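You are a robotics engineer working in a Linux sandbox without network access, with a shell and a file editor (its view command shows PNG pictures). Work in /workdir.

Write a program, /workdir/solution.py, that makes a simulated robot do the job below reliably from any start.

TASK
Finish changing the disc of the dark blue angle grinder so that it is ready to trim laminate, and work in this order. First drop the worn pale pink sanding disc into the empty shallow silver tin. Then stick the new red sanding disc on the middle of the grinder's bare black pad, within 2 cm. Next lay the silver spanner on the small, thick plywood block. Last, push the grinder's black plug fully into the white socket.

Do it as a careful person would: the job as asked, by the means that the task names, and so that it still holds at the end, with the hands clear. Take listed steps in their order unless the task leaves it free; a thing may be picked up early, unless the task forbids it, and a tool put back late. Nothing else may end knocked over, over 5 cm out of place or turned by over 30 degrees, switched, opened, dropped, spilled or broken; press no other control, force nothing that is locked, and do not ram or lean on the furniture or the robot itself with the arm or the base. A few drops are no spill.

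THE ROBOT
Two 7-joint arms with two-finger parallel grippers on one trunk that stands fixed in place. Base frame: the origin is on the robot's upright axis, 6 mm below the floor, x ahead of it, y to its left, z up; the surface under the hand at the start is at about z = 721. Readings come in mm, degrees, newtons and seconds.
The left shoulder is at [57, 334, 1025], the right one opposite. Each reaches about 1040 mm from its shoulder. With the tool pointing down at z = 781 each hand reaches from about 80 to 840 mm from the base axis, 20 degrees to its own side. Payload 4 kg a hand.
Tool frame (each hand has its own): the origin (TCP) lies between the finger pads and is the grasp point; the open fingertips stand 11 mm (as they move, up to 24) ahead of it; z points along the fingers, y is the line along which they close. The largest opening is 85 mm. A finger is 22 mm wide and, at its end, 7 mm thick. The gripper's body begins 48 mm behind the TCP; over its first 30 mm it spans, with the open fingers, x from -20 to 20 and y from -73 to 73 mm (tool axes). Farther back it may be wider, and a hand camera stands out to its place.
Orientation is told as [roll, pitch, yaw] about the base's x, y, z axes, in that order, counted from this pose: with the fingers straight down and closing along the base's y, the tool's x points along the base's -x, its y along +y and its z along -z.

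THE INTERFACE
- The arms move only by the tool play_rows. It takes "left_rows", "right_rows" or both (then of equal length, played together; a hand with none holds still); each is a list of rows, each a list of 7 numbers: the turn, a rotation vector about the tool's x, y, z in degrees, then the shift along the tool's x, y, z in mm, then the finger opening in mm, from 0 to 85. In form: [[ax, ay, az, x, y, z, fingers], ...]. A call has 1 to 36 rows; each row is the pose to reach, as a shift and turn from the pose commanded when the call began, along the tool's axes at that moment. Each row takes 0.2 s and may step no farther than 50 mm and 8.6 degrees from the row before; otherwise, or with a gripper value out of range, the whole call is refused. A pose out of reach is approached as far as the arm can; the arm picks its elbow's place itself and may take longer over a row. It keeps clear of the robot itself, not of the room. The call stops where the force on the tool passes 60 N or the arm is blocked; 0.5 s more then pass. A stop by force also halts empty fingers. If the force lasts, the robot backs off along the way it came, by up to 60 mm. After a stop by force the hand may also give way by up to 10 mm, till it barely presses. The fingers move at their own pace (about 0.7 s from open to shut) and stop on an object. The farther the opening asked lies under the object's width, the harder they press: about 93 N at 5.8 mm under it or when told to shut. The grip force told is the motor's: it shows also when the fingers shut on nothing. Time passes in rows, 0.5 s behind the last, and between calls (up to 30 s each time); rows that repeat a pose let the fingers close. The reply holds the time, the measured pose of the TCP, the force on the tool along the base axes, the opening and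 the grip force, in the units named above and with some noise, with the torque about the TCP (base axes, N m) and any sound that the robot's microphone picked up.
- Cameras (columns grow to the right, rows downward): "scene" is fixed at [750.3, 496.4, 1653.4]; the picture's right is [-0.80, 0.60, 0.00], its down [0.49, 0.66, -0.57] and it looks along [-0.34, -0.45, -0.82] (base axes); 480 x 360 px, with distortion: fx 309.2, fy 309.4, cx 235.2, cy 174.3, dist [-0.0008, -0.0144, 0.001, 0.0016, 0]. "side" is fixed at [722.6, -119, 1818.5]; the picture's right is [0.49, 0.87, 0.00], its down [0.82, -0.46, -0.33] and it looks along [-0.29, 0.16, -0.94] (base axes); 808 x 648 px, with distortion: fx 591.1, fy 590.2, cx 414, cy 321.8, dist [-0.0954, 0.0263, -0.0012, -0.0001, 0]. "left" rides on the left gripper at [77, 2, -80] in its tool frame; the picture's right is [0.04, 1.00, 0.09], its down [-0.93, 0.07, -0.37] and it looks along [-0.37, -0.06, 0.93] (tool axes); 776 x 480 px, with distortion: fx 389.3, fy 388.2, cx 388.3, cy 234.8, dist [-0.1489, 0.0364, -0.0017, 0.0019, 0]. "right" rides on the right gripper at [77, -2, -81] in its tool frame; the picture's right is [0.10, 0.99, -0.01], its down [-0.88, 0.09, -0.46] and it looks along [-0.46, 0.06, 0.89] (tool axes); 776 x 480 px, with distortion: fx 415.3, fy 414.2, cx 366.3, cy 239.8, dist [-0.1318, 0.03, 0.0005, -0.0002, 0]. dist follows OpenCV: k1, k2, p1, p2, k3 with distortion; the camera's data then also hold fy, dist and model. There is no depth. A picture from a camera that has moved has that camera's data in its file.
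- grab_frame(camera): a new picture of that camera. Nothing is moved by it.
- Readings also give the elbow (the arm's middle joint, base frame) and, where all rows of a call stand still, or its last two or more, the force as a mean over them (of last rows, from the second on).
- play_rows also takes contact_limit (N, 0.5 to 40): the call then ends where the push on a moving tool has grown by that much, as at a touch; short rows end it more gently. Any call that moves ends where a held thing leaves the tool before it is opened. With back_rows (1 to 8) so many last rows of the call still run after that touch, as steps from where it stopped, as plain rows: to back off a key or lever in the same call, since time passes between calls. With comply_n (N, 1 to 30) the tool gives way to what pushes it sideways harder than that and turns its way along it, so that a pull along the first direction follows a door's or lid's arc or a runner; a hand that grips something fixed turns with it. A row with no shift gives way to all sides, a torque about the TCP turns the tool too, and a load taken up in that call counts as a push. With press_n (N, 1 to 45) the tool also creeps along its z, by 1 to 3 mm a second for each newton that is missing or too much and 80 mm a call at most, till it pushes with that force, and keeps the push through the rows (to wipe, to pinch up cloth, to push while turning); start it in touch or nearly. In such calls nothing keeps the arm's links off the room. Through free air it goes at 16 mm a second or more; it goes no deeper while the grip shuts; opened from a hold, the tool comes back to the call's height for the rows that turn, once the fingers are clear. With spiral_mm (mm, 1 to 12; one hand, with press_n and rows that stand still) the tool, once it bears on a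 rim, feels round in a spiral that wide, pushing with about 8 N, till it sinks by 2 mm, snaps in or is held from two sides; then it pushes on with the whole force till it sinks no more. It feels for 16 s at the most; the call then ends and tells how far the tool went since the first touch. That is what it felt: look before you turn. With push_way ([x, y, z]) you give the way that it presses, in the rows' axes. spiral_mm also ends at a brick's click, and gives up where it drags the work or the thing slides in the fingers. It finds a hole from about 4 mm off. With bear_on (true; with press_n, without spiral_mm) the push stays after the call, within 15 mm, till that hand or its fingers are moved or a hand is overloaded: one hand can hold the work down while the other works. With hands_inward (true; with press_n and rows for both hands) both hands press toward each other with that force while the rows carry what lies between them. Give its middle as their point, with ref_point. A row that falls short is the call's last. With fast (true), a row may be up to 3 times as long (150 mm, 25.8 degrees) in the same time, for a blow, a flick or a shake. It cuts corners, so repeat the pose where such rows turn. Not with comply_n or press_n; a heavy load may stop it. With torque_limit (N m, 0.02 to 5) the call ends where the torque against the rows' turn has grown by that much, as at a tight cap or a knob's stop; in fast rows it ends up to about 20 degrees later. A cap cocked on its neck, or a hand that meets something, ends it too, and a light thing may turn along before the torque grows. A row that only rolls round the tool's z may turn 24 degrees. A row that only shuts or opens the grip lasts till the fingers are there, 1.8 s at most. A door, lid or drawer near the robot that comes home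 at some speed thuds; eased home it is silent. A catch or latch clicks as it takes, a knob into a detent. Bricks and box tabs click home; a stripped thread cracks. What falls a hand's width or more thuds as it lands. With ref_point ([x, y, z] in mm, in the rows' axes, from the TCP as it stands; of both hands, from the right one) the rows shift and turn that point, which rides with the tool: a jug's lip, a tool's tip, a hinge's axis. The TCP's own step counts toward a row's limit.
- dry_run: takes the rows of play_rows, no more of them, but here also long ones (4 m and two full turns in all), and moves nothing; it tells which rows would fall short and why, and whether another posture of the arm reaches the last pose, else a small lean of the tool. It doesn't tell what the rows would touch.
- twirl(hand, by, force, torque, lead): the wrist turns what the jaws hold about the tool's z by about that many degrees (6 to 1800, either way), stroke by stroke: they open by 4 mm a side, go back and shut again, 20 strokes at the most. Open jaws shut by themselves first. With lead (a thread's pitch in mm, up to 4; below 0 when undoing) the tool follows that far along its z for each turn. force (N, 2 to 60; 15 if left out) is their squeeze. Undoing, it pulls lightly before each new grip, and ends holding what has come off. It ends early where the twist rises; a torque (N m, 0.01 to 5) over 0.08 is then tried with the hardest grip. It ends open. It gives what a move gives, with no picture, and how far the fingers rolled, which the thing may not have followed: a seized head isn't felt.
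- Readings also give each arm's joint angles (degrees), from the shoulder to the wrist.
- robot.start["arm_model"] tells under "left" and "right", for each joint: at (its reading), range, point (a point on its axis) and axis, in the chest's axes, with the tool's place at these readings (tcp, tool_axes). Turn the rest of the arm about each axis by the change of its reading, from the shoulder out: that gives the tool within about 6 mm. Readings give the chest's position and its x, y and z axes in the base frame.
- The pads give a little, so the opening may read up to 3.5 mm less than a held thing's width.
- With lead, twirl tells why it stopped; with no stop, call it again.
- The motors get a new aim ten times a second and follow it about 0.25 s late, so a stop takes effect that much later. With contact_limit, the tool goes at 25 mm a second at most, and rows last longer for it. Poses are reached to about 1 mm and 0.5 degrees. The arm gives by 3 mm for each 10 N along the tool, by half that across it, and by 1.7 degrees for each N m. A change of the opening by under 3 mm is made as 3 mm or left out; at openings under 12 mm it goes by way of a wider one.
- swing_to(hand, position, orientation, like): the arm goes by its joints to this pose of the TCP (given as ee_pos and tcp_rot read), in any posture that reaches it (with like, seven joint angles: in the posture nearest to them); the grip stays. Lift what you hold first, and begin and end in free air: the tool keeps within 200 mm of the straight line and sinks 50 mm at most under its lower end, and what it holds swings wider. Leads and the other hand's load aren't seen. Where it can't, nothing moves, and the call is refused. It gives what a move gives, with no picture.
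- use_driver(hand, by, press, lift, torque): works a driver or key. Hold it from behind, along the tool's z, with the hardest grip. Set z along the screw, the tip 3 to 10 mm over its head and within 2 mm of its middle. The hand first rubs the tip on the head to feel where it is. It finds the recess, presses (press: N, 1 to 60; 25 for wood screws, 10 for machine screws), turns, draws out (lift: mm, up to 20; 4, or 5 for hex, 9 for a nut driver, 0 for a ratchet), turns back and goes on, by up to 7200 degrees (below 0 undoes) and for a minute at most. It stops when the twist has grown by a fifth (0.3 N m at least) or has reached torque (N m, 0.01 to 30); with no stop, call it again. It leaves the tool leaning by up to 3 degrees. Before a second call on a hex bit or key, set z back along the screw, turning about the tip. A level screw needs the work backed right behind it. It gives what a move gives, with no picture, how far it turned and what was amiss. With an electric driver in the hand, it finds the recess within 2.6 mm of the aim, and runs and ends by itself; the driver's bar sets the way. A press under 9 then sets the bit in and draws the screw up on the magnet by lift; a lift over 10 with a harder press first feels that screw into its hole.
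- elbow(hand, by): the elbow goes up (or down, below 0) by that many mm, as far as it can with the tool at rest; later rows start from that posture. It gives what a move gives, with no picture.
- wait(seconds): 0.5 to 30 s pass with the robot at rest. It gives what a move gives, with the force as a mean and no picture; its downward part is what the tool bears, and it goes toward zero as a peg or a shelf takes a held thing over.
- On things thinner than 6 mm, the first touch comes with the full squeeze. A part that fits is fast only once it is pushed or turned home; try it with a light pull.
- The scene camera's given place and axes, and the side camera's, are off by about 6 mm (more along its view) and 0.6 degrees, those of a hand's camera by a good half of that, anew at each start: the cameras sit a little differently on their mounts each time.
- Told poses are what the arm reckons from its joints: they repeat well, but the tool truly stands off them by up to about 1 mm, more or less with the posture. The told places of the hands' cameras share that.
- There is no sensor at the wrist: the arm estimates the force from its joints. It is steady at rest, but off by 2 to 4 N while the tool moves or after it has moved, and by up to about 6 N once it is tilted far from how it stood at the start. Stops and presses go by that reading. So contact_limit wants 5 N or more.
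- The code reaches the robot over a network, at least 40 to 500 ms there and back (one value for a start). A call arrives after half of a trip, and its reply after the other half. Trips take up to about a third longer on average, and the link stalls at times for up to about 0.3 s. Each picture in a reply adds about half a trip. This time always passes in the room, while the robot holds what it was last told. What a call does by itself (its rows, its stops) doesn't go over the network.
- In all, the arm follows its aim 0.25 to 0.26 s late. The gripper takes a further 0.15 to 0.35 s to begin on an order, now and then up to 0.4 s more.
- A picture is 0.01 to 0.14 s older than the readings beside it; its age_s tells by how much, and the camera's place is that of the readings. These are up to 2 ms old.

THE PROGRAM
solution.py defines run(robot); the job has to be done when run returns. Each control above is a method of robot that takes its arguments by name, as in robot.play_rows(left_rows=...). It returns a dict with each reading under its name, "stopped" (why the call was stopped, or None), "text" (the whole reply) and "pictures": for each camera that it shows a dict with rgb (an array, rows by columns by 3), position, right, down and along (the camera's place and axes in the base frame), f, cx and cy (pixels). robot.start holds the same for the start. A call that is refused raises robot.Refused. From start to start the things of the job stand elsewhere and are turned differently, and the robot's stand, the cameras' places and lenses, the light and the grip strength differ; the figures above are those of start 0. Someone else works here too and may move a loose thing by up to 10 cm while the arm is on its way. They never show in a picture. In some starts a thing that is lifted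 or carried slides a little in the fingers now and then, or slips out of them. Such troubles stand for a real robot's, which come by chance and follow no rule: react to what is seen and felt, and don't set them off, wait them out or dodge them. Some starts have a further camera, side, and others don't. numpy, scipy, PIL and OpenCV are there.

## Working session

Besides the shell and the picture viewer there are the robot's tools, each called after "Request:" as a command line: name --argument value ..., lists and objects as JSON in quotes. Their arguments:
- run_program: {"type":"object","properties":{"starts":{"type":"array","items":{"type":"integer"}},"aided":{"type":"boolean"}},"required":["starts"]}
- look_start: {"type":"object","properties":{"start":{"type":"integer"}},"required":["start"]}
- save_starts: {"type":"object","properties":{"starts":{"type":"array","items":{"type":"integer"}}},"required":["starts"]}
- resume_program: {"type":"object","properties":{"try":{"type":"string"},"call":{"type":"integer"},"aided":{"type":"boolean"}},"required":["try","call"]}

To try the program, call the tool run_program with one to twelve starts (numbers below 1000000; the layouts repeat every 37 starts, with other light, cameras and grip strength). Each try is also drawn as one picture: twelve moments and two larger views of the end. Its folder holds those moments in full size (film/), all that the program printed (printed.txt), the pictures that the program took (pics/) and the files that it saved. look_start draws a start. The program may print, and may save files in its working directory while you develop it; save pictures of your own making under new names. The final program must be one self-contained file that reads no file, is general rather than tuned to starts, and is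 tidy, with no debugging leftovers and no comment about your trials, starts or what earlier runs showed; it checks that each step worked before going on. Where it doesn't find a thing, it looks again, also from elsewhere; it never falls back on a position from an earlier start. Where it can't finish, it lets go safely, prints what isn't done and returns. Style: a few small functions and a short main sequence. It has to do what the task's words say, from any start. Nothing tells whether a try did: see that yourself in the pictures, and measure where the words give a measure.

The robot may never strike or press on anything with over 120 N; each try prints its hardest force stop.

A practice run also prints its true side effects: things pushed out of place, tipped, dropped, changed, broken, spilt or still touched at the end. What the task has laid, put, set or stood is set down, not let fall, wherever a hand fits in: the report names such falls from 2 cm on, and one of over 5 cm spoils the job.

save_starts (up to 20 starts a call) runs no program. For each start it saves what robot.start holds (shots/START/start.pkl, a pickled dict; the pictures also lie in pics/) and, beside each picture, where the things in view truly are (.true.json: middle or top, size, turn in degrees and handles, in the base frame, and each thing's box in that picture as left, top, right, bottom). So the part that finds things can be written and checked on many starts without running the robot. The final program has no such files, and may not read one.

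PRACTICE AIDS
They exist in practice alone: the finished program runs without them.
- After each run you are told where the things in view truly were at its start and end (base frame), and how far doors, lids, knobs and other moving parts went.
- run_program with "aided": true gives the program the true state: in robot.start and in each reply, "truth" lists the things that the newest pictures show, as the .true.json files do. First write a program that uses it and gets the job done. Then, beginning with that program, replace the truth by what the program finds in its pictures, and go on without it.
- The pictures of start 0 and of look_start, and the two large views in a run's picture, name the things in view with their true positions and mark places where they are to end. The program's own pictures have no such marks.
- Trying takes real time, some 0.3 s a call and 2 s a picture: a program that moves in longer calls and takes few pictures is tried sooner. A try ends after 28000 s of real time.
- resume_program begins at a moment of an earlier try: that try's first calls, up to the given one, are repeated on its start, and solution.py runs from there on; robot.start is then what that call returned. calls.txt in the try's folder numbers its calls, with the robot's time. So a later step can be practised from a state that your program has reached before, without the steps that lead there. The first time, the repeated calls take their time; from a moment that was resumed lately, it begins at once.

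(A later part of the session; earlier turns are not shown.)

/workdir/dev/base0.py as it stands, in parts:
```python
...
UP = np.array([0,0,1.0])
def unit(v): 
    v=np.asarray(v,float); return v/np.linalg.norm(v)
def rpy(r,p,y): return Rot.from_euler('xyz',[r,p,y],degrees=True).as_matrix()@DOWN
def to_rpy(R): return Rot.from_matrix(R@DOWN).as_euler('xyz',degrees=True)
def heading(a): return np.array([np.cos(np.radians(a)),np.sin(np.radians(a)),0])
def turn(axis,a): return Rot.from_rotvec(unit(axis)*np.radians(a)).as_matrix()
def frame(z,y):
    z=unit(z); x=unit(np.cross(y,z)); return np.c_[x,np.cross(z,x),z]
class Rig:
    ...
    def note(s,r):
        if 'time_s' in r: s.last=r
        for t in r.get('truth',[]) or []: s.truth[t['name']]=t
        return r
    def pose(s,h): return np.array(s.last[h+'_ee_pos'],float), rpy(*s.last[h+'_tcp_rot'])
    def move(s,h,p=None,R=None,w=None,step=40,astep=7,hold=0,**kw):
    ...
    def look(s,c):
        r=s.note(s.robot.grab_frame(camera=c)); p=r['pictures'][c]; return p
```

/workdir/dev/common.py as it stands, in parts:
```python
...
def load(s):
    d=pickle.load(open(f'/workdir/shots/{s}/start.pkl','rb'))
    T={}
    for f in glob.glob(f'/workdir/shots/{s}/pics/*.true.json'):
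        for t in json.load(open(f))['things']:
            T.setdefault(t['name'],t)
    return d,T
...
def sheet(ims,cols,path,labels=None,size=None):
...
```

```bash
cd /workdir; ls runs/004_start0 runs/004_start0/pics; head -c 600 runs/004_start0/calls.txt; cd dev; python3 -c "
from common import *
fs=sorted(glob.glob('../runs/004_start0/pics/*.png'))
fs=[f for f in fs if not os.path.basename(f).startswith('000')]
sheet([cv2.imread(f)[:,:,::-1] for f in fs[:6]],2,'/tmp/a.png',[os.path.basename(f) for f in fs])
sheet([cv2.imread(f)[:,:,::-1] for f in fs[6:]],2,'/tmp/b.png',[os.path.basename(f) for f in fs[6:]])
"
```

```text
runs/004_start0:
calls.txt
film
film.png
pics
printed.txt
solution.py

runs/004_start0/pics:
000_left.json
000_left.png
000_right.json
000_right.png
000_scene.json
000_scene.png
000_side.json
000_side.png
007_left.json
007_left.png
010_left.json
010_left.png
012_left.json
012_left.png
015_left.json
015_left.png
018_left.json
018_left.png
019_right.json
019_right.png
022_left.json
022_left.png
026_right.json
026_right.png
028_right.json
028_right.png
030_right.json
030_right.png
033_right.json
033_right.png
035_right.json
035_right.png
1 1.0 s play_rows
2 4.3 s play_rows
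3 6.7 s play_rows
4 10.0 s play_rows
5 11.6 s play_rows
6 11.7 s grab_frame
7 14.3 s play_rows
8 14.4 s grab_frame
9 16.7 s play_rows
10 16.9 s grab_frame
11 19.0 s play_rows
12 19.1 s grab_frame
13 22.4 s play_rows
14 22.6 s grab_frame
15 22.8 s grab_frame
16 28.7 s play_rows
17 28.8 s grab_frame
18 32.1 s play_rows
19 35.4 s play_rows
20 35.5 s grab_frame
21 36.8 s play_rows
22 37.0 s grab_frame
23 38.7 s play_rows
24 38.8 s grab_frame
25 42.1 s play_rows
26 42.3 s grab_frame
27 45.6 s play_rows
28 45.7 s grab_frame
29 45.9 s dry_run
```

View /tmp/a.png

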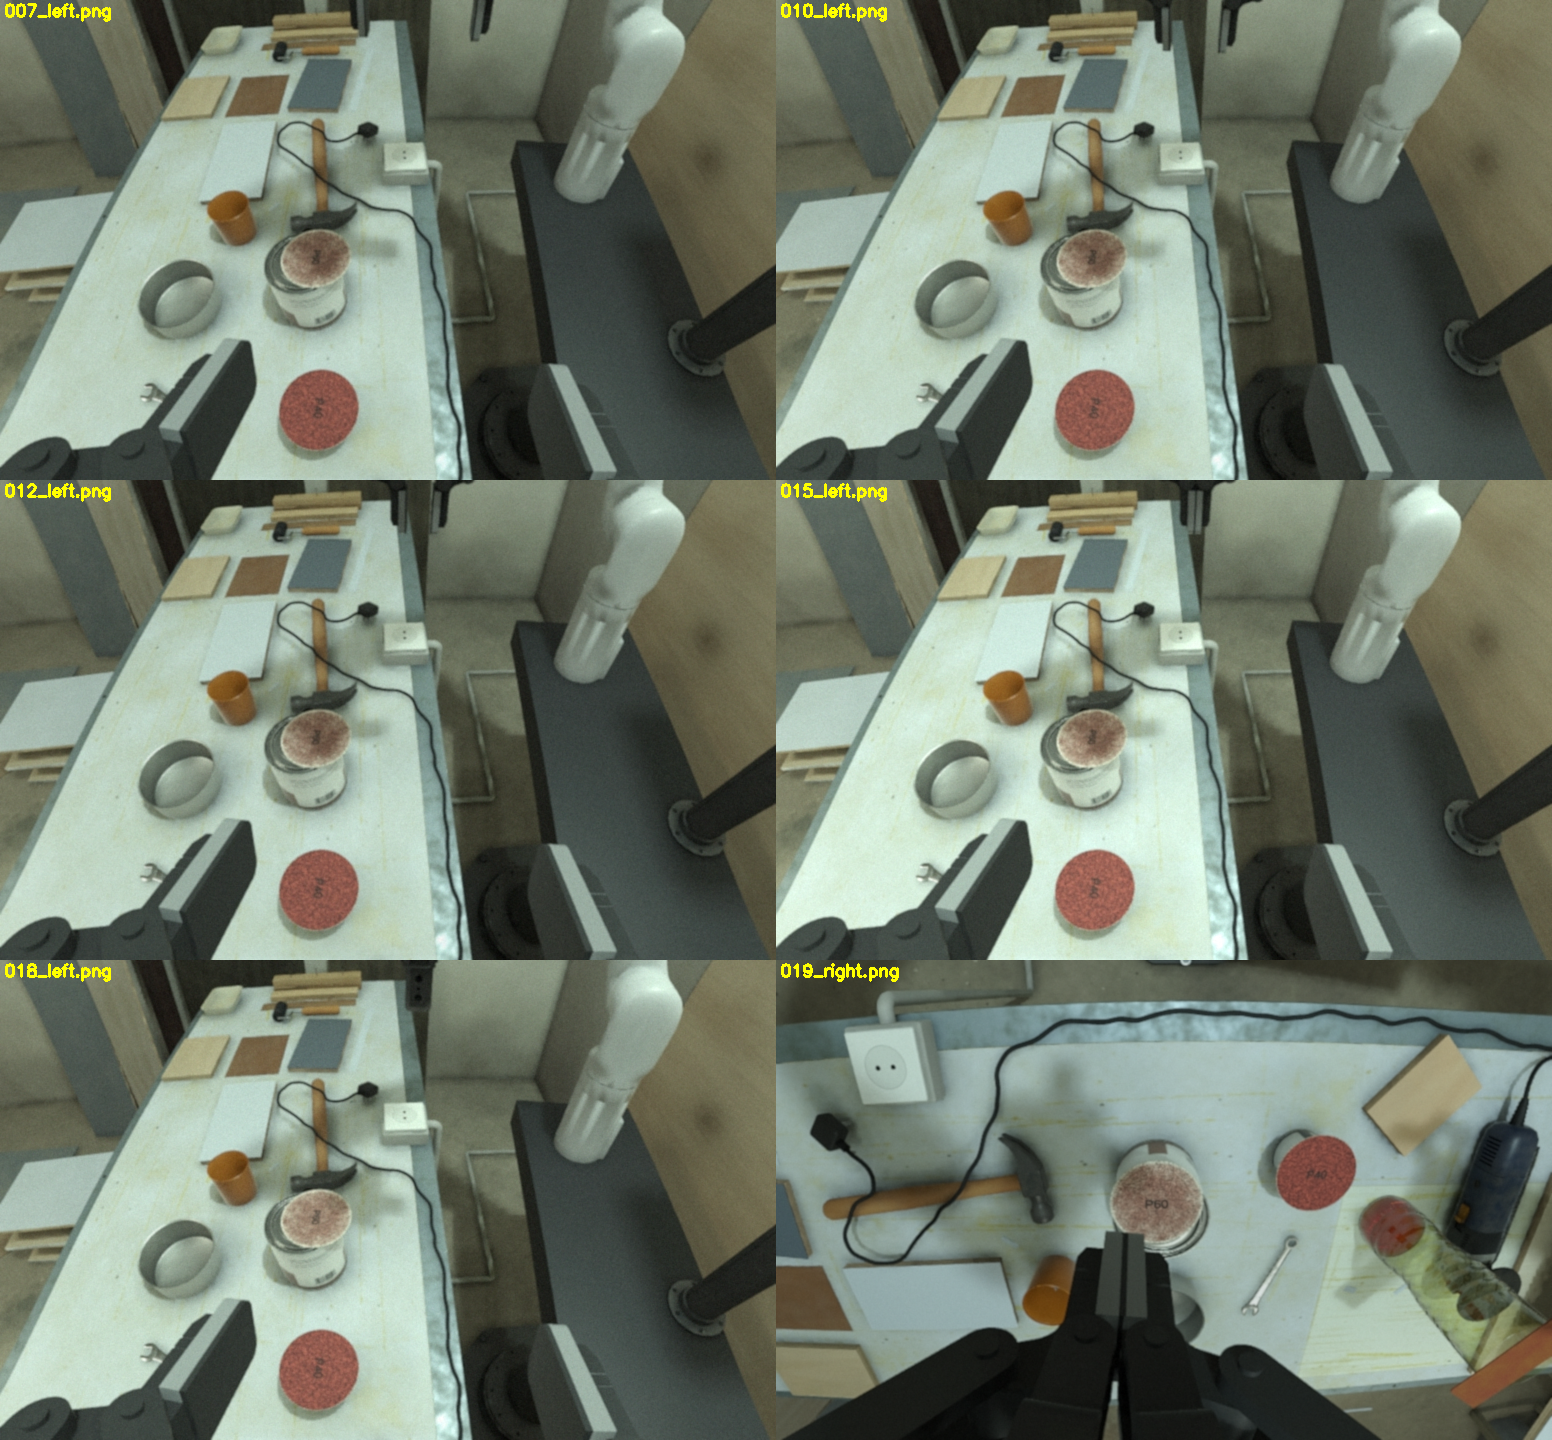

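View /tmp/b.png

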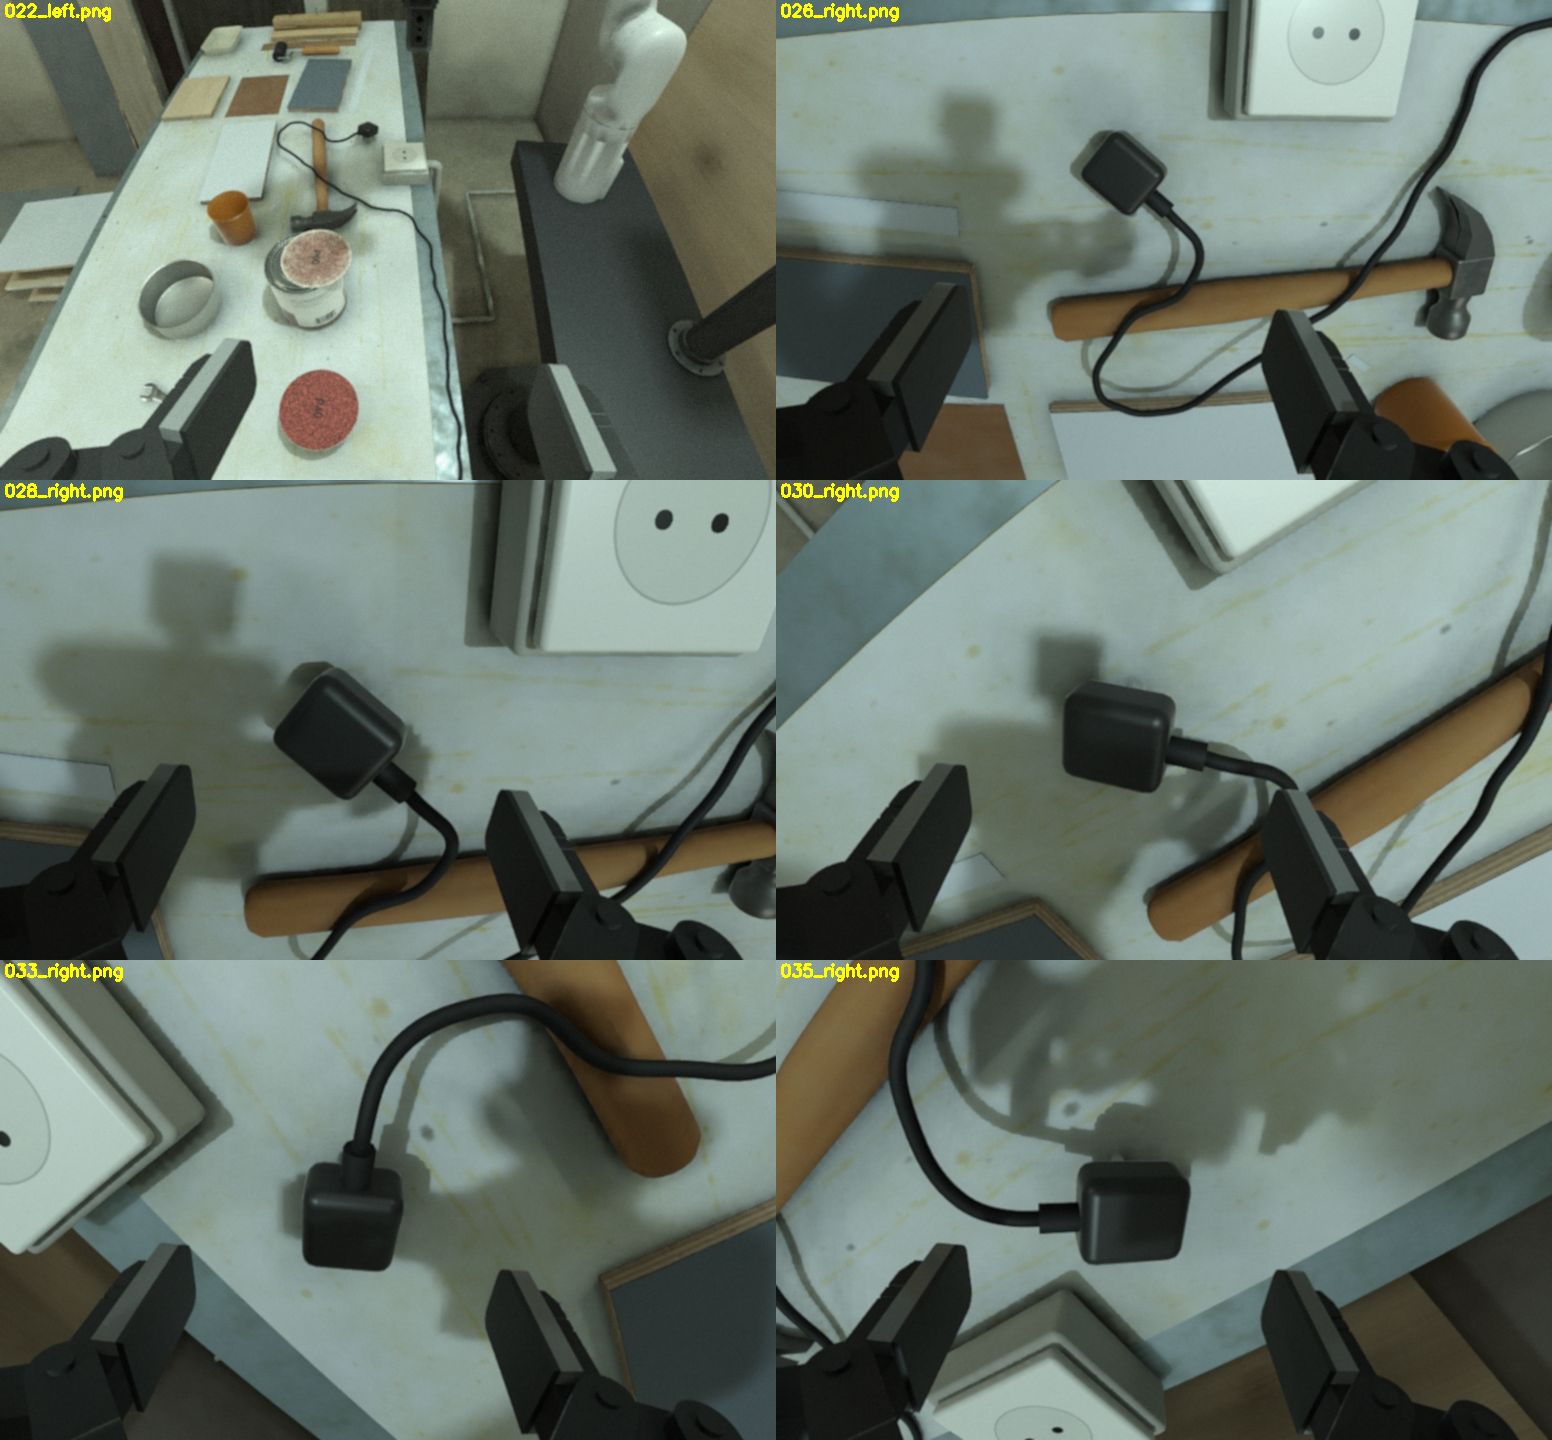

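```bash
cd /workdir/dev; cat > kin0.py <<'E'
class Kin:
    def __init__(s,start,hand):
        m=start['arm_model'][hand]; C=np.array(start['chest axes']).T; c=np.array(start['chest position'])
        s.at=np.array(m['at']); s.lo,s.hi=np.array(m['range']).T
        s.pt=np.array(m['point'])@C.T+c; s.ax=np.array(m['axis'])@C.T; s.ax/=np.linalg.norm(s.ax,axis=1)[:,None]
        s.tcp=C@m['tcp']+c; s.R=Rot.from_matrix(C@np.array(m['tool_axes']).T).as_matrix()
    def fk(s,q):
        q=np.atleast_2d(q); n=len(q); R=np.tile(np.eye(3),(n,1,1)); t=np.zeros((n,3)); P=[];A=[]
        for j in range(7):
            P.append(R@s.pt[j]+t); A.append(R@s.ax[j])
            Q=Rot.from_rotvec(np.radians(q[:,j]-s.at[j])[:,None]*s.ax[j]).as_matrix()
            R=R@Q; t=P[-1]-R@s.pt[j]
        return R@s.tcp+t,R@s.R,np.stack(P,1),np.stack(A,1)
    def ik(s,p,R,q,iters=40):
        q=np.atleast_2d(q).astype(float).copy()
        for _ in range(iters):
            pp,RR,P,A=s.fk(q)
            e=np.c_[(p-pp)/300,Rot.from_matrix(R@RR.transpose(0,2,1)).as_rotvec()]
            J=np.concatenate([np.cross(A,pp[:,None]-P)/300,A],2)
            d=(J@np.linalg.solve(J.transpose(0,2,1)@J+1e-3*np.eye(6),e[...,None]))[...,0]
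            d*=np.minimum(1,0.4/(np.abs(d).max(1,keepdims=True)+1e-9))
            q=np.clip(q+np.degrees(d),s.lo,s.hi)
        return q,np.linalg.norm(e,axis=1)*300
E
cat > t1.py <<'E'
exec(open('base0.py').read()); exec(open('kin0.py').read())
from common import *
np.set_printoptions(precision=0,suppress=True,linewidth=200)
d,T=load(0); K={h:Kin(d,h) for h in('left','right')}
k=K['right']; q=np.array(d['right_joint angles']); p0=np.array(d['right_ee_pos']); R0=rpy(0,0,0)
for p,y in (([380,-100,1130],-90),([380,-100,1130],0),([380,-100,1130],-180),([485,-458,891],-90),([485,-458,891],0),([485,-458,801],0)):
    R=rpy(0,0,y); a=Rot.from_matrix(R0.T@R).as_rotvec()
    if y==-180: a=np.array([0,0,np.pi])
    for t in np.linspace(0,1,30): q,e=k.ik(p0+(p-p0)*t,R0@Rot.from_rotvec(a*t).as_matrix(),q,3)
    p0=np.array(p,float);R0=R; print(q,e,k.fk(q)[2][0,3])
rng=np.random.default_rng(0)
def side(az,pitch,flip):
    z=heading(az)*np.cos(np.radians(pitch))-UP*np.sin(np.radians(pitch)); return frame(z,UP*flip)
for name,h,c in (('worn','right',T['used sanding disc']['centre']),('tin','right',np.array(T['shallow tin']['centre'])+[0,0,50]),('red','left',T['new coarse disc']['centre']),('pad','left',T['grinder pad face']['top'])):
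  for az in range(-90,91,30):
    for flip in (1,-1):
        k=K[h]; R=side(az,15,flip); p=np.array(c)-heading(az)*35-R[:,2]*24
        q,e=k.ik(p,R,rng.uniform(k.lo,k.hi,(100,7)))
        ok=(e<1)&(q[:,1]>0); q=q[ok]
        if not len(q): print(name,az,flip,'none'); continue
        P=k.fk(q)[2]; m=np.minimum(q-k.lo,k.hi-q).min(1); m=np.where(P[:,3,2]>950,m,-1); i=m.argmax()
        print(name,az,flip,len(q),'margin',int(m[i]),q[i],'elbow',P[i,3],'wrist',P[i,5])
E
python3 t1.py
```

```text
[[  3.  15. -45.  78.  11.  91.  44.]] [0.] [ 168. -332. 1431.]
[[ -8.  21. -66.  77.  20.  93. 125.]] [0.] [ 206. -361. 1419.]
[[ 13.  13. -29.  78.   6.  91. -42.]] [0.] [ 151. -315. 1435.]
[[-36.  31. -29. 100.  18.  54.  90.]] [0.] [ 231. -463. 1386.]
[[-50.  39. -52.  99.  35.  60. 165.]] [0.] [ 222. -534. 1355.]
[[-45.  47. -45. 105.  44.  48. 158.]] [0.] [ 267. -550. 1318.]
worn -90 1 none
worn -90 -1 none
worn -60 1 16 margin 30 [ 88.  86.  60.  60.   5.  87. -23.] elbow [  85.   89. 1051.] wrist [325. 247. 922.]
worn -60 -1 14 margin 27 [ 83.  80.  44.  60.  19.  89. 148.] elbow [ 117.   82. 1091.] wrist [324. 247. 921.]
worn -30 1 21 margin 44 [ 80.  62.  10. 101.  68.  72. -70.] elbow [ 132.   36. 1219.] wrist [194. 117. 921.]
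worn -30 -1 27 margin 44 [  83.   63.   15.  101. -115.  -68.  -68.] elbow [ 109.   42. 1215.] wrist [194. 116. 921.]
worn 0 1 28 margin 11 [ 50.  68. -28. 134. 114. 106. -96.] elbow [ 312.  -34. 1187.] wrist [146. -62. 921.]
worn 0 -1 23 margin 10 [  59.   64.  -16.  134.  -68.  -95. -101.] elbow [ 258.   -8. 1210.] wrist [146. -62. 921.]
worn 30 1 none
worn 30 -1 none
worn 60 1 32 margin 9 [-51.  89. -57. 136.  35. -29. 159.] elbow [ 317. -663. 1038.] wrist [ 324. -371.  921.]
worn 60 -1 30 margin 9 [-57. 101. -69. 136.   1. -24.  18.] elbow [ 281. -681.  953.] wrist [ 324. -371.  921.]
worn 90 1 29 margin 37 [-39.  74. -44. 102. 137. -45.  53.] elbow [ 368. -590. 1148.] wrist [ 503. -419.  921.]
worn 90 -1 26 margin 42 [-46.  82. -58. 102. -21.  37.  35.] elbow [ 344. -635. 1086.] wrist [ 503. -419.  921.]
tin -90 1 none
tin -90 -1 none
tin -60 1 none
tin -60 -1 none
tin -30 1 27 margin 50 [ 59.  76.  13.  66.  75.  66. -49.] elbow [ 272.   19. 1125.] wrist [419. 155. 882.]
tin -30 -1 24 margin 49 [  62.   77.   19.   67. -110.  -63.  -48.] elbow [ 256.   30. 1121.] wrist [419. 154. 882.]
tin 0 1 36 margin 40 [ 44.  67.  -1. 104. 134.  69. -82.] elbow [ 342.  -66. 1192.] wrist [371. -24. 882.]
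tin 0 -1 35 margin 40 [ 46.  66.   2. 104. 133.  67.  96.] elbow [ 332.  -56. 1193.] wrist [371. -24. 882.]
tin 30 1 33 margin 31 [ -9.  77. -39. 114.  13. -68. 130.] elbow [ 463. -398. 1125.] wrist [ 419. -203.  882.]
tin 30 -1 32 margin 31 [-20.  91. -59. 113.  11. -63. -23.] elbow [ 452. -483. 1021.] wrist [ 419. -203.  882.]
tin 60 1 36 margin 52 [ -18.   73.  -28.   93. -103.   45.  -98.] elbow [ 441. -461. 1148.] wrist [ 549. -333.  882.]
tin 60 -1 35 margin 51 [ -12.   70.  -18.   93. -107.   53.   79.] elbow [ 447. -416. 1168.] wrist [ 549. -333.  882.]
tin 90 1 48 margin 39 [-13.  87. -28.  42. 132. -74.  31.] elbow [ 468. -430. 1052.] wrist [ 728. -381.  882.]
tin 90 -1 47 margin 39 [-13.  87. -29.  42. -47.  74.  31.] elbow [ 468. -432. 1051.] wrist [ 728. -381.  882.]
red -90 1 21 margin 42 [-46.  78. -39. 102. -36.  49.  57.] elbow [ 341.  630. 1116.] wrist [473. 479. 874.]
red -90 -1 37 margin 42 [ -47.   79.  -40.  102.  -35.   48. -124.] elbow [ 338.  634. 1112.] wrist [473. 479. 874.]
red -60 1 24 margin 10 [-64.  93. -48. 134.  62. -21. -35.] elbow [ 240.  710. 1009.] wrist [295. 431. 874.]
red -60 -1 30 margin 10 [ -69.  101.  -57.  134. -150.   12.   -1.] elbow [198. 721. 950.] wrist [294. 431. 874.]
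red -30 1 none
red -30 -1 none
red 0 1 20 margin 3 [ 67.  78.  -8. 141. 111.  97.  57.] elbow [ 225.  -46. 1116.] wrist [116. 122. 874.]
red 0 -1 14 margin 3 [ 72.  77.  -3. 141. -69. -91.  55.] elbow [ 195.  -57. 1120.] wrist [116. 122. 874.]
red 30 1 27 margin 33 [  92.   70.   24.  111. -118.  -55.  -79.] elbow [  52.  -66. 1168.] wrist [164. -56. 874.]
red 30 -1 25 margin 34 [ 72.  67.  -3. 110.  76.  79. -88.] elbow [ 183.  -38. 1187.] wrist [164. -57. 874.]
red 60 1 27 margin 35 [ 87.  81.  42.  76.  18.  77. 140.] elbow [  88.  -85. 1089.] wrist [ 294. -187.  875.]
red 60 -1 23 margin 41 [ 89.  82.  47.  76.  14.  76. -37.] elbow [  75.  -88. 1076.] wrist [ 295. -187.  874.]
red 90 1 none
red 90 -1 none
pad -90 1 11 margin 4 [-46.  98. -72.  19.   8. 112.  22.] elbow [343. 637. 971.] wrist [615. 779. 903.]
pad -90 -1 11 margin 3 [ -44.   94.  -40.   19.  -21.  113. -152.] elbow [356. 628. 998.] wrist [615. 779. 903.]
pad -60 1 19 margin 51 [-64.  75. -33.  80. -42.  66.  48.] elbow [ 229.  698. 1138.] wrist [436. 731. 903.]
pad -60 -1 24 margin 45 [ -62.   73.  -27.   80.  -47.   69. -129.] elbow [ 245.  687. 1149.] wrist [436. 731. 903.]
pad -30 1 20 margin 27 [-92.  97. -69. 117.  35.   1. -18.] elbow [ 38. 748. 977.] wrist [306. 601. 903.]
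pad -30 -1 29 margin 27 [-92.  98. -70. 117.  52.   1. 145.] elbow [ 37. 747. 975.] wrist [306. 601. 903.]
pad 0 1 15 margin 2 [-65.  92. -49. 143.  24. -80. -20.] elbow [ 232.  714. 1016.] wrist [258. 422. 903.]
pad 0 -1 17 margin 2 [-69.  98. -55. 143.  21. -77. 168.] elbow [202. 723. 975.] wrist [258. 422. 903.]
pad 30 1 23 margin 7 [  20.   67.    1.  137.  -47.  -90. -109.] elbow [ 425.  201. 1191.] wrist [306. 244. 903.]
pad 30 -1 28 margin 8 [  2.  70. -21. 136. 136. 107. -92.] elbow [ 456.  320. 1169.] wrist [306. 243. 903.]
pad 60 1 29 margin 38 [ 52.  69.  33. 107.  70.  47. 108.] elbow [ 305.   22. 1174.] wrist [437. 113. 903.]
pad 60 -1 28 margin 38 [ 41.  65.  16. 106.  80.  62. -77.] elbow [ 350.   83. 1204.] wrist [437. 113. 903.]
pad 90 1 25 margin 35 [ 40.  77.  31.  65.  36.  81. 140.] elbow [ 381.   73. 1114.] wrist [615.  65. 904.]
pad 90 -1 24 margin 41 [ 48.  84.  54.  65.  14.  75. -27.] elbow [ 347.   24. 1062.] wrist [615.  65. 903.]
```

```bash
cd /workdir/dev; cat > aux0.py <<'E'
def side(az,pitch,flip):
    z=heading(az)*np.cos(np.radians(pitch))-UP*np.sin(np.radians(pitch)); return frame(z,UP*flip)
def swing(g,h,p,R,K,zmin=1000):
    k=K[h]; rng=np.random.default_rng(0)
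    q0=np.array(g.last[h+'_joint angles'])
    q,e=k.ik(np.array(p,float),R,rng.uniform(k.lo,k.hi,(200,7)))
    q=q[(e<1)&(q[:,1]>0)]; P=k.fk(q)[2]
    m=np.minimum(np.minimum(q-k.lo,k.hi-q).min(1),40)-0.05*np.abs(q-q0).max(1)+np.minimum(P[:,3,2]-1200,0)*0.1+np.minimum(P[:,3,0]-200,0)*0.1
    for i in np.argsort(-m)[:10]:
        try:
            r=g.note(g.robot.swing_to(hand=h,position=[float(x) for x in p],orientation=[float(x) for x in to_rpy(R)],like=[float(x) for x in q[i]]))
            print('swing',h,'t',r['time_s'],q[i].round(),r[h+'_joint angles'],r[h+'_ee_pos'],r[h+'_elbow'],r['stopped']); return r
        except g.robot.Refused as ex: print('refused',q[i].round(),ex)
    raise RuntimeError
def aim(g,h,campos,target,xhint):
    "tool pose that puts the camera of hand h at campos looking at target"
    p0,R0=g.pose0[h]; c=g.robot.start['pictures'][h]
    Rc=R0.T@np.c_[c['right'],c['down'],c['along']]; tc=R0.T@(c['position']-p0)
    z=unit(np.array(target,float)-campos); y=unit(np.cross(z,np.cross(xhint,z))); Rw=np.c_[np.cross(y,z),y,z]
    R=Rot.from_matrix(Rw@Rc.T).as_matrix(); return np.array(campos)-R@tc,R
def say(g,*names):
    for n in names:
        t=g.truth.get(n,{}); print('   ',n,t.get('centre',t.get('top')),t.get('size'),'yaw',t.get('yaw'),'tilt',t.get('tilt'),t.get('foot_top_z'))
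E
cat > e2.py <<'E'
def run(robot):
    g=Rig(robot); K={h:Kin(robot.start,h) for h in('left','right')}; g.pose0={h:g.pose(h) for h in K}
    D=np.array(g.truth['used sanding disc']['centre']); Tn=np.array(g.truth['shallow tin']['centre'])
    p,R=aim(g,'right',D+[100,-330,120],D+[-40,0,0],-UP)
    g.move('right',[450,-400,1100]); swing(g,'right',p+[0,0,100],R,K); g.move('right',p,R)
    az=20; R=side(az,10,1); z=R[:,2]; edge=D-heading(az)*47.5
    g.move('left',[412,100,1150],w=30)
    swing(g,'left',edge-z*70+[0,0,150],R,K)
    g.move('left',edge-z*70,R); g.look('left'); g.look('right')
    g.move('left',edge+z*(12-24),R,step=10); g.look('left'); g.look('right')
    g.move('left',w=0,hold=6); g.look('left'); g.look('right'); say(g,'used sanding disc','wood stain tin')
    g.move('left',g.pose('left')[0]+[0,0,50],step=15); g.look('left'); g.look('right'); say(g,'used sanding disc','wood stain tin')
    R2=side(az,45,1); 
    g.move('left',Tn+[0,0,170]-heading(az)*50,R2); g.look('right'); say(g,'used sanding disc')
    g.move('left',Tn+[0,0,75]-heading(az)*40,R2); g.look('right'); g.look('left'); say(g,'used sanding disc')
    r=g.move('left',w=30,hold=6); print(r['text'][-300:]); g.look('right'); say(g,'used sanding disc','shallow tin')
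    g.move('left',Tn+[0,0,170]-heading(az)*50,R2); g.look('right'); say(g,'used sanding disc','shallow tin')
E
cat base0.py kin0.py aux0.py e2.py > ../solution.py
cat > pics.py <<'E'
import sys
from common import *
run=sorted(glob.glob(f'/workdir/runs/{int(sys.argv[1]):03d}_*'))[0]
fs=[f for f in sorted(glob.glob(run+'/pics/*.png')) if not os.path.basename(f).startswith('000')]
a=int(sys.argv[2]) if len(sys.argv)>2 else 0; b=int(sys.argv[3]) if len(sys.argv)>3 else len(fs)
cols=int(sys.argv[4]) if len(sys.argv)>4 else 3
print(len(fs),'pictures'); fs=fs[a:b]; w=min(776,1860//cols)
sheet([cv2.imread(f)[:,:,::-1] for f in fs],cols,'/tmp/a.png',[f'{a+i}:'+os.path.basename(f)[:-4] for i,f in enumerate(fs)],(w,w*480//776))
E
```

```text
(no output)
```

Request:
run_program --starts '[0]' --aided true

```text
start 0: the program crashed; ended at 3 s after 11 calls; force stops 0; side effects: none; picture: runs/005_start0/film.png
truly, at the start (base frame, mm): used sanding disc middle [503.0, -62.0, 835.0], turned 97.0 degrees; shallow tin middle [728.0, -24.0, 746.0], turned -179.0 degrees; new coarse disc middle [473.0, 122.0, 788.0], turned 97.0 degrees; grinder pad face top [615.0, 422.0, 817.0], turned 97.0 degrees; spanner middle [671.0, 134.0, 725.0], turned -13.0 degrees; plywood block middle [378.0, 264.0, 729.0], turned -35.0 degrees; grinder plug middle [485.0, -458.0, 741.0], turned 147.0 degrees; socket middle [400.0, -367.0, 751.0], turned 97.0 degrees; glue spreader middle [553.0, 275.0, 986.0], turned 149.0 degrees; cut-off glue bottle middle [553.0, 275.0, 853.0], turned 124.0 degrees; small wax polish tin middle [473.0, 122.0, 754.0], turned 97.0 degrees; wood stain tin middle [522.0, -55.0, 778.0], turned 97.0 degrees; grinder cord middle [358.0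, 254.0, 731.0]; claw hammer middle [566.0, -349.0, 735.0], turned 104.0 degrees; grinder switch middle [526.0, 380.0, 750.0], slid to 0.0 (shut 0.0, open 10.0); grinder pad middle [615.0, 422.0, 811.0], turned to 0.0 degrees (shut 0.0, open 360.0)
truly, at the end (base frame, mm): used sanding disc middle [503.0, -62.0, 835.0], turned 97.0 degrees; shallow tin middle [728.0, -24.0, 746.0], turned -179.0 degrees; new coarse disc middle [473.0, 122.0, 788.0], turned 97.0 degrees; grinder pad face top [615.0, 422.0, 817.0], turned 97.0 degrees; spanner middle [671.0, 134.0, 725.0], turned -13.0 degrees; plywood block middle [378.0, 264.0, 729.0], turned -35.0 degrees; grinder plug middle [485.0, -458.0, 741.0], turned 147.0 degrees; socket middle [400.0, -367.0, 751.0], turned 97.0 degrees; glue spreader middle [553.0, 275.0, 986.0], turned 149.0 degrees; cut-off glue bottle middle [553.0, 275.0, 853.0], turned 124.0 degrees; small wax polish tin middle [473.0, 122.0, 754.0], turned 97.0 degrees; grinder cord middle [358.0, 254.0, 731.0]; grinder switch middle [526.0, 380.0, 750.0], slid to 0.0 (shut 0.0, open 10.0); claw hammer middle [566.0, -349.0, 735.0], turned 104.0 degrees; grinder pad middle [615.0, 422.0, 811.0], turned to 0.0 degrees (shut 0.0, open 360.0); angle grinder middle [501.0, 409.0, 756.0], turned 7.0 degrees
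truly, parts that move: grinder switch slides from 0 (shut) to 10 (open) mm: 0 at the start, 0 to 0 on the way, 0 at the end; grinder pad turns from 0 (shut) to 360 (open) degrees: 0 at the start, 0 to 0 on the way, 0 at the end
right t=1.6 to [ 450. -400. 1100.] err [-0.1 -0.5  0.1] 0.3 w 85.2 0.0 F [0.8, -0.1, -0.1] q [-54.0, 21.3, -63.4, 82.3, 18.7, 87.8, 171.7] el [140.0, -455.0, 1418.8] 
refused [-38.  87. -54.  44. -29. 115. 104.] it found no way there; nothing moved
refused [-37.  86. -51.  44. -32. 116. 105.] it found no way there; nothing moved
refused [-38.  88. -59.  44. -26. 114. 102.] it found no way there; nothing moved
refused [-40.  92. -71.  44. -16. 112.  96.] it found no way there; nothing moved
refused [-40.  92. -71.  44. -16. 112.  96.] it found no way there; nothing moved
refused [-40.  93. -74.  44. -14. 112.  95.] it found no way there; nothing moved
refused [ -40.  103. -104.   44.   10.  111.   80.] it found no way there; nothing moved
refused [ -38.   87.  -56.   44.  152. -115.  -77.] it found no way there; nothing moved
refused [ -39.  106. -112.   44.   16.  111.   77.] it found no way there; nothing moved
refused [ -38.  107. -118.   44.   20.  112.   74.] it found no way there; nothing moved
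Traceback (most recent call last):
  File "solution.py", line 89, in run
    g.move('right',[450,-400,1100]); swing(g,'right',p+[0,0,100],R,K); g.move('right',p,R)
                                     ~~~~~^^^^^^^^^^^^^^^^^^^^^^^^^^^
  File "solution.py", line 75, in swing
    raise RuntimeError
RuntimeError
```

```bash
cd /workdir/dev; cat >> aux0.py <<'E'
def trace(k,q,poses):
    p0,R0=[x[0] for x in k.fk(q)[:2]]; Q=[];E=[]
    for p,R in poses:
        a=Rot.from_matrix(R0.T@R).as_rotvec(); n=int(max(1,np.linalg.norm(p-p0)/15,np.linalg.norm(a)/0.05))+1
        for t in np.arange(1,n+1)/n:
            q,e=k.ik(p0+(p-p0)*t,R0@Rot.from_rotvec(a*t).as_matrix(),q,3); Q.append(q[0]); E.append(e[0])
        p0,R0=np.array(p,float),R
    return np.array(Q),np.array(E)
E
cat > t2.py <<'E'
exec(open('base0.py').read()); exec(open('kin0.py').read()); exec(open('aux0.py').read())
from common import *
np.set_printoptions(precision=0,suppress=True,linewidth=200)
d,T=load(0); K={h:Kin(d,h) for h in('left','right')}
for name,c,azs in (('worn',T['used sanding disc']['centre'],(0,20,40)),('red',T['new coarse disc']['centre'],(20,40)),('pad',T['grinder pad face']['top'],(-15,0,20))):
 for h in ('left','right'):
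  for az in azs:
    for yaw in ((90,270) if h=='left' else (-90,-270)):
        k=K[h]; q=np.array(d[h+'_joint angles']); p0=np.array(d[h+'_ee_pos'])
        pitch=10 if name!='pad' else 30
        Rd=rpy(0,0,yaw+az); R=turn(heading(az-90),90-pitch)@Rd
        p=np.array(c)-heading(az)*35-R[:,2]*24
        hi=p+[0,0,200]
        Q,E=trace(k,q,[((p0+hi)/2,rpy(0,0,(yaw+az)/2)),(hi,Rd),(hi,R),(p-R[:,2]*60,R),(p,R)])
        P=k.fk(Q[-1])[2][0]
        print(name,h,az,yaw,'err',E.max().round(),'margin',np.minimum(Q-k.lo,k.hi-Q).min(0),Q[-1],P[3],P[5])
E
python3 t2.py
```

```text
worn left 0 90 err 0.0 margin [99. 60. 95. 29. 70. 23. 46.] [ 70.  66. -12. 111. 105.  90. -84.] [ 197.  -27. 1200.] [140. -62. 893.]
worn left 0 270 err 93.0 margin [ 42.  26.  86.  27. 124.  29.   0.] [ 125.  100.   76.  114.  -22.    9. -174.] [-166.  -17.  949.] [140. -62. 893.]
worn left 20 90 err 0.0 margin [95. 57. 95. 53. 93. 22. 46.] [ 74.  69.  -7.  86.  82.  90. -66.] [ 171.  -47. 1175.] [ 162. -187.  893.]
worn left 20 270 err 41.0 margin [ 53.  21.  86.  54. 146.  29.   0.] [ 117.  105.   88.   88.  -26.   49. -174.] [-114.  -36.  912.] [ 161. -186.  893.]
worn left 40 90 err 0.0 margin [ 96.  44.  95.  41. 104.   8.  45.] [ 74.  79.  -3.  53.  68. 103. -47.] [ 179.  -66. 1103.] [ 225. -296.  893.]
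worn left 40 270 err 29.0 margin [ 73.  16.  63.  43. 135.  19.   0.] [  98.  110.  112.   54.  -40.   90. -175.] [ 17. -60. 872.] [ 225. -296.  893.]
worn right 0 -90 err 0.0 margin [106.  56. 112.   6.  64.  14.  34.] [  61.   69.  -15.  132.  111.  101. -104.] [ 254.   11. 1176.] [140. -62. 893.]
worn right 0 -270 err 668.0 margin [ 95.   0. 112.   0.   0.   0.   0.] [  13.  126.  -33.  145.  175.  117. -175.] [ 395. -259.  780.] [  84. -224.  812.]
worn right 20 -90 err 110.0 margin [104.  38. 112.   0.  37.   0.  30.] [  66.   81.   13.  145.  138.  110. -133.] [ 232.   48. 1091.] [ 173. -172.  875.]
worn right 20 -270 err 640.0 margin [140.   0.  80.   0.   0.   0.   0.] [  -3.  118.  -51.  145.  175.  117. -175.] [ 434. -357.  834.] [ 164. -198.  858.]
worn right 40 -90 err 180.0 margin [114.  26.  83.   0. 124.  18.   6.] [-25.  97. -39. 145.  38. -92. 163.] [ 437. -511.  980.] [ 241. -289.  876.]
worn right 40 -270 err 163.0 margin [147.  33. 112.   0.  21.   0.  20.] [ -10.   87.  -23.  145. -140.  107.  144.] [ 473. -409. 1051.] [ 242. -290.  874.]
red left 20 90 err 0.0 margin [103.  52.  95.  18.  86.  20.  45.] [  66.   74.  -15.  119.   89.   94. -102.] [ 230.  -37. 1142.] [132.  -3. 846.]
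red left 20 270 err 144.0 margin [ 38.  18.  87.  16. 128.  29.   0.] [ 128.  108.   71.  121.  -36.   23. -173.] [-180.   13.  887.] [131.  -2. 846.]
red left 40 90 err 0.0 margin [104.  53.  95.  42. 103.  16.  45.] [ 66.  73. -11.  96.  72.  93. -83.] [ 232.  -34. 1148.] [ 195. -112.  846.]
red left 40 270 err 62.0 margin [ 54.  12.  86.  40. 139.  29.   0.] [ 117.  114.   87.   98.  -36.   59. -173.] [-105.  -16.  850.] [ 195. -112.  846.]
red right 20 -90 err 0.0 margin [ 95.  54. 112.  16.  50.  22.  35.] [ 75.  72.  -4. 120. 125.  90. -98.] [ 172.   55. 1152.] [131.  -2. 846.]
red right 20 -270 err 63.0 margin [ 38.  21.  89.  14. 120.  34.   0.] [ 127.  105.   67.  121.  -26.  -20. -175.] [-176.    0.  913.] [132.  -2. 846.]
red right 40 -90 err 57.0 margin [118.  43. 112.   0.  13.   0.  35.] [ 56.  77.  -3. 132. 162. 109. -96.] [ 295.    6. 1120.] [ 194. -111.  846.]
red right 40 -270 err 18.0 margin [ 72.  35. 110.   0. 139.  23.  25.] [  93.   88.   39.  133.  -29.  -86. -145.] [  43.   90. 1033.] [ 195. -112.  846.]
pad left -15 90 err 0.0 margin [ 86.  64.  94.   6. 144.  29.  42.] [-68.  62. -44. 133.  26. -38. 133.] [ 193.  676. 1225.] [302. 506. 984.]
pad left -15 270 err 0.0 margin [96. 72. 94.  5. 36. 29. 44.] [ -55.   54.  -25.  134. -139.   48.  111.] [ 250.  609. 1276.] [302. 506. 984.]
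pad left 0 90 err 75.0 margin [104.  69.  94.   0. 149.  29.  44.] [-43.  57. -29. 143.  10. -68. 120.] [ 311.  574. 1258.] [291. 422. 984.]
pad left 0 270 err 68.0 margin [ 93.  48.  88.   0. 113.  29.  44.] [-64.  78. -62. 142.  -9. -68. -19.] [ 235.  702. 1116.] [291. 422. 984.]
pad left 20 90 err 59.0 margin [137.  71.  94.   0.  22.  29.  44.] [-13.  55. -24. 142. 153.  81. -78.] [ 392.  415. 1269.] [311. 311. 984.]
pad left 20 270 err 342.0 margin [131.  15.  70.   0.   9.   0.   0.] [ -43.  111.  -93.  142.  166.  117. -175.] [344. 606. 881.] [310. 311. 984.]
pad right -15 -90 err 757.0 margin [108.  18.  66.   0. 124.   0.  35.] [ 63.  88. 109.   2. -51.  99. -24.] [ 265.   38. 1034.] [ 419.  312. 1042.]
pad right -15 -270 err 603.0 margin [108.  25.  39.   0.  93.   0.   0.] [  63.   80.  136.    2.  -76.   88. -175.] [ 260.   34. 1096.] [ 409.  304. 1155.]
pad right 0 -90 err 756.0 margin [103.  18.  95.   0. 138.   0.  35.] [ 68.  93.  80.   2. -20.  80.   3.] [228.  55. 994.] [354. 341. 968.]
pad right 0 -270 err 629.0 margin [101.  24.  39.   0. 101.   0.   0.] [  68.   86.  136.    2.  -73.   76. -175.] [ 231.   54. 1047.] [ 358.  341. 1071.]
pad right 20 -90 err 756.0 margin [ 95.  19. 112.   0. 117.   0.  34.] [74. 76. 17. 41. 56. 37. -4.] [ 182.   61. 1123.] [311. 311. 984.]
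pad right 20 -270 err 593.0 margin [ 80.  24.  98.   0. 137.   0.  24.] [  87.   88.   77.   43.  -36.   33. -142.] [  93.   90. 1032.] [311. 311. 984.]
```

```bash
cd /workdir/dev; cat > e2.py <<'E'
def run(robot):
    g=Rig(robot); K={h:Kin(robot.start,h) for h in('left','right')}; g.pose0={h:g.pose(h) for h in K}
    D=np.array(g.truth['used sanding disc']['centre']); Tn=np.array(g.truth['shallow tin']['centre'])
    g.move('right',[560,-480,1000],rpy(0,0,-90)); g.move('right',[560,-400,900],rpy(0,0,-180)); g.move('right',[560,-330,860],turn([1,0,0],40)@rpy(0,0,-270))
    az=10; R=side(az,10,1); Rd=rpy(0,0,90+az); R=turn(heading(az-90),80)@Rd; z=R[:,2]; edge=D-heading(az)*47.5
    g.move('left',edge-z*70+[0,0,250],Rd,w=30)
    g.move('left',edge-z*70+[0,0,150],R)
    g.move('left',edge-z*70,R); g.look('left'); g.look('right')
    g.move('left',edge+z*(12-24),R,step=10); g.look('left'); g.look('right')
    g.move('left',w=0,hold=6); g.look('left'); g.look('right'); say(g,'used sanding disc','wood stain tin')
    g.move('left',g.pose('left')[0]+[0,0,50],step=15); g.look('left'); g.look('right'); say(g,'used sanding disc','wood stain tin')
    R2=turn(heading(az-90),45)@Rd
    g.move('left',Tn+[0,0,200]-heading(az)*50,R2); g.look('right'); say(g,'used sanding disc')
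    g.move('left',Tn+[0,0,75]-heading(az)*40,R2); g.look('right'); g.look('left'); say(g,'used sanding disc')
    r=g.move('left',w=30,hold=6); print(r['text'][-300:]); g.look('right'); say(g,'used sanding disc','shallow tin')
    g.move('left',Tn+[0,0,170]-heading(az)*50,R2); g.look('right'); say(g,'used sanding disc','shallow tin')
E
cat base0.py kin0.py aux0.py e2.py > ../solution.py
```

```text
(no output)
```

Request:
run_program --starts '[0]' --aided true

```text
start 0: the program ran to its end; ended at 35 s after 26 calls; force stops 0; side effects: disc fitted is still touched; picture: runs/006_start0/film.png
truly, at the start (base frame, mm): used sanding disc middle [503.0, -62.0, 835.0], turned 97.0 degrees; shallow tin middle [728.0, -24.0, 746.0], turned -179.0 degrees; new coarse disc middle [473.0, 122.0, 788.0], turned 97.0 degrees; grinder pad face top [615.0, 422.0, 817.0], turned 97.0 degrees; spanner middle [671.0, 134.0, 725.0], turned -13.0 degrees; plywood block middle [378.0, 264.0, 729.0], turned -35.0 degrees; grinder plug middle [485.0, -458.0, 741.0], turned 147.0 degrees; socket middle [400.0, -367.0, 751.0], turned 97.0 degrees; glue spreader middle [553.0, 275.0, 986.0], turned 149.0 degrees; cut-off glue bottle middle [553.0, 275.0, 853.0], turned 124.0 degrees; small wax polish tin middle [473.0, 122.0, 754.0], turned 97.0 degrees; wood stain tin middle [522.0, -55.0, 778.0], turned 97.0 degrees; grinder cord middle [358.0, 254.0, 731.0]; claw hammer middle [566.0, -349.0, 735.0], turned 104.0 degrees; grinder switch middle [526.0, 380.0, 750.0], slid to 0.0 (shut 0.0, open 10.0); grinder pad middle [615.0, 422.0, 811.0], turned to 0.0 degrees (shut 0.0, open 360.0)
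truly, at the end (base frame, mm): used sanding disc middle [739.0, -21.0, 898.0], turned 98.0 degrees; shallow tin middle [728.0, -24.0, 746.0], turned -179.0 degrees; new coarse disc middle [473.0, 122.0, 788.0], turned 97.0 degrees; grinder pad face top [615.0, 422.0, 817.0], turned 97.0 degrees; spanner middle [671.0, 134.0, 725.0], turned -13.0 degrees; plywood block middle [378.0, 264.0, 729.0], turned -35.0 degrees; grinder plug middle [485.0, -458.0, 741.0], turned 147.0 degrees; socket middle [400.0, -367.0, 751.0], turned 97.0 degrees; claw hammer middle [566.0, -349.0, 735.0], turned 104.0 degrees; laminate chip middle [642.0, -248.0, 722.0], turned -122.0 degrees; wood stain tin middle [522.0, -55.0, 778.0], turned 97.0 degrees; amber screw tub middle [686.0, -180.0, 759.0], turned 71.0 degrees; white drawer front middle [749.0, -375.0, 728.0], turned 99.0 degrees; small wax polish tin middle [473.0, 122.0, 754.0], turned 97.0 degrees; glue spreader middle [553.0, 275.0, 986.0], turned 149.0 degrees; cut-off glue bottle middle [553.0, 275.0, 853.0], turned 124.0 degrees
truly, parts that move: grinder switch slides from 0 (shut) to 10 (open) mm: 0 at the start, 0 to 0 on the way, 0 at the end; grinder pad turns from 0 (shut) to 360 (open) degrees: 0 at the start, 0 to 0 on the way, 0 at the end
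3 -0.9  0. ] 0.2 w 30.0 0.0 F [0.9, 1.8, 0.4] q [78.2, 66.2, -12.6, 98.9, 87.4, 92.5, -75.4] el [144.1, -44.7, 1196.0] 
left t=20.7 to [444.6 -72.3 837.1] err [ 0.2  0.2 -1. ] 0.4 w 30.0 0.0 F [-0.7, 1.0, -2.6] q [72.9, 66.8, -9.6, 99.3, 92.9, 87.8, -75.1] el [179.1, -38.1, 1190.9] 
left t=24.0 to [444.8 -72.1 836.1] err [-0.1  0.1  0.5] 0.1 w 3.6 82.6 F [0.3, 1.6, -3.0] q [72.9, 66.7, -9.7, 99.4, 92.9, 87.7, -75.0] el [178.9, -37.1, 1192.0] 
    used sanding disc [501.0, -61.0, 842.0] [95.0, 95.0, 1.0] yaw 98.0 tilt 10 [833.0, 851.0]
    wood stain tin [522.0, -55.0, 778.0] [103.0, 103.0, 113.0] yaw 97.0 tilt 0 [721.0, 834.0]
left t=25.8 to [444.7 -72.  886.6] err [-0.6  0.4  0.6] 0.1 w 3.6 82.8 F [1.0, 1.3, -4.7] q [72.6, 60.0, -10.3, 101.8, 91.7, 87.8, -70.8] el [173.8, -15.0, 1236.1] 
    used sanding disc [501.0, -61.0, 893.0] [95.0, 95.0, 1.0] yaw 98.0 tilt 10 [883.0, 902.0]
    wood stain tin [522.0, -55.0, 778.0] [103.0, 103.0, 113.0] yaw 97.0 tilt 0 [721.0, 834.0]
left t=28.4 to [678.8 -32.7 946. ] err [ 0.  -0.1 -0.4] 0.6 w 3.6 82.7 F [1.0, 2.2, -0.6] q [31.9, 47.3, -24.3, 75.1, 72.6, 55.3, -7.6] el [323.9, 173.0, 1312.0] 
    used sanding disc [729.0, -23.0, 918.0] [95.0, 95.0, 1.0] yaw 98.0 tilt 25 [896.0, 939.0]
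left t=30.0 to [688.6 -30.9 821. ] err [0.8 0.3 0.6] 0.1 w 4.0 83.2 F [0.0, 2.5, 0.9] q [34.2, 58.0, -18.5, 77.5, 83.2, 48.6, -22.6] el [357.0, 134.8, 1249.1] 
    used sanding disc [739.0, -20.0, 793.0] [95.0, 95.0, 1.0] yaw 98.0 tilt 24 [772.0, 815.0]
left t=32.9 to [689.4 -30.6 821.6] err [-0.5  0.3 -0.5] 0.4 w 30.0 0.1 F [0.7, 1.9, -1.2] q [34.4, 58.1, -18.4, 77.5, 83.3, 48.9, -22.8] el [356.8, 133.0, 1248.9] 
idth: 85.2
right_grasp_force: 0.0
right_joint angles: [-23.5, 47.4, -2.8, 85.5, -37.5, 69.1, -47.6]
right_elbow: [342.0, -457.9, 1310.0]
left joints allow a turn about the tool's z of: [190.0, -250.0]
chest position: [0.2, -0.0, 1024.8]
chest axes: [[1.0, 0.0, 0.0], [0.0, 1.0, 0.0], [0.0, 0.0, 1.0]]
    used sanding disc [747.0, -19.0, 801.0] [95.0, 95.0, 1.0] yaw 99.0 tilt 29 [776.0, 826.0]
    shallow tin [728.0, -24.0, 746.0] [123.0, 120.0, 49.0] yaw -179.0 tilt 0 [721.0, 770.0]
left t=34.3 to [678.8 -32.7 916. ] err [-0.2 -0.2  0.2] 0.2 w 30.0 0.1 F [0.4, 2.7, -1.4] q [33.0, 49.5, -22.3, 76.2, 74.4, 53.8, -11.1] el [329.8, 161.0, 1300.0] 
    used sanding disc [739.0, -21.0, 898.0] [95.0, 95.0, 1.0] yaw 98.0 tilt 26 [875.0, 920.0]
    shallow tin [728.0, -24.0, 746.0] [123.0, 120.0, 49.0] yaw -179.0 tilt 0 [721.0, 770.0]
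```

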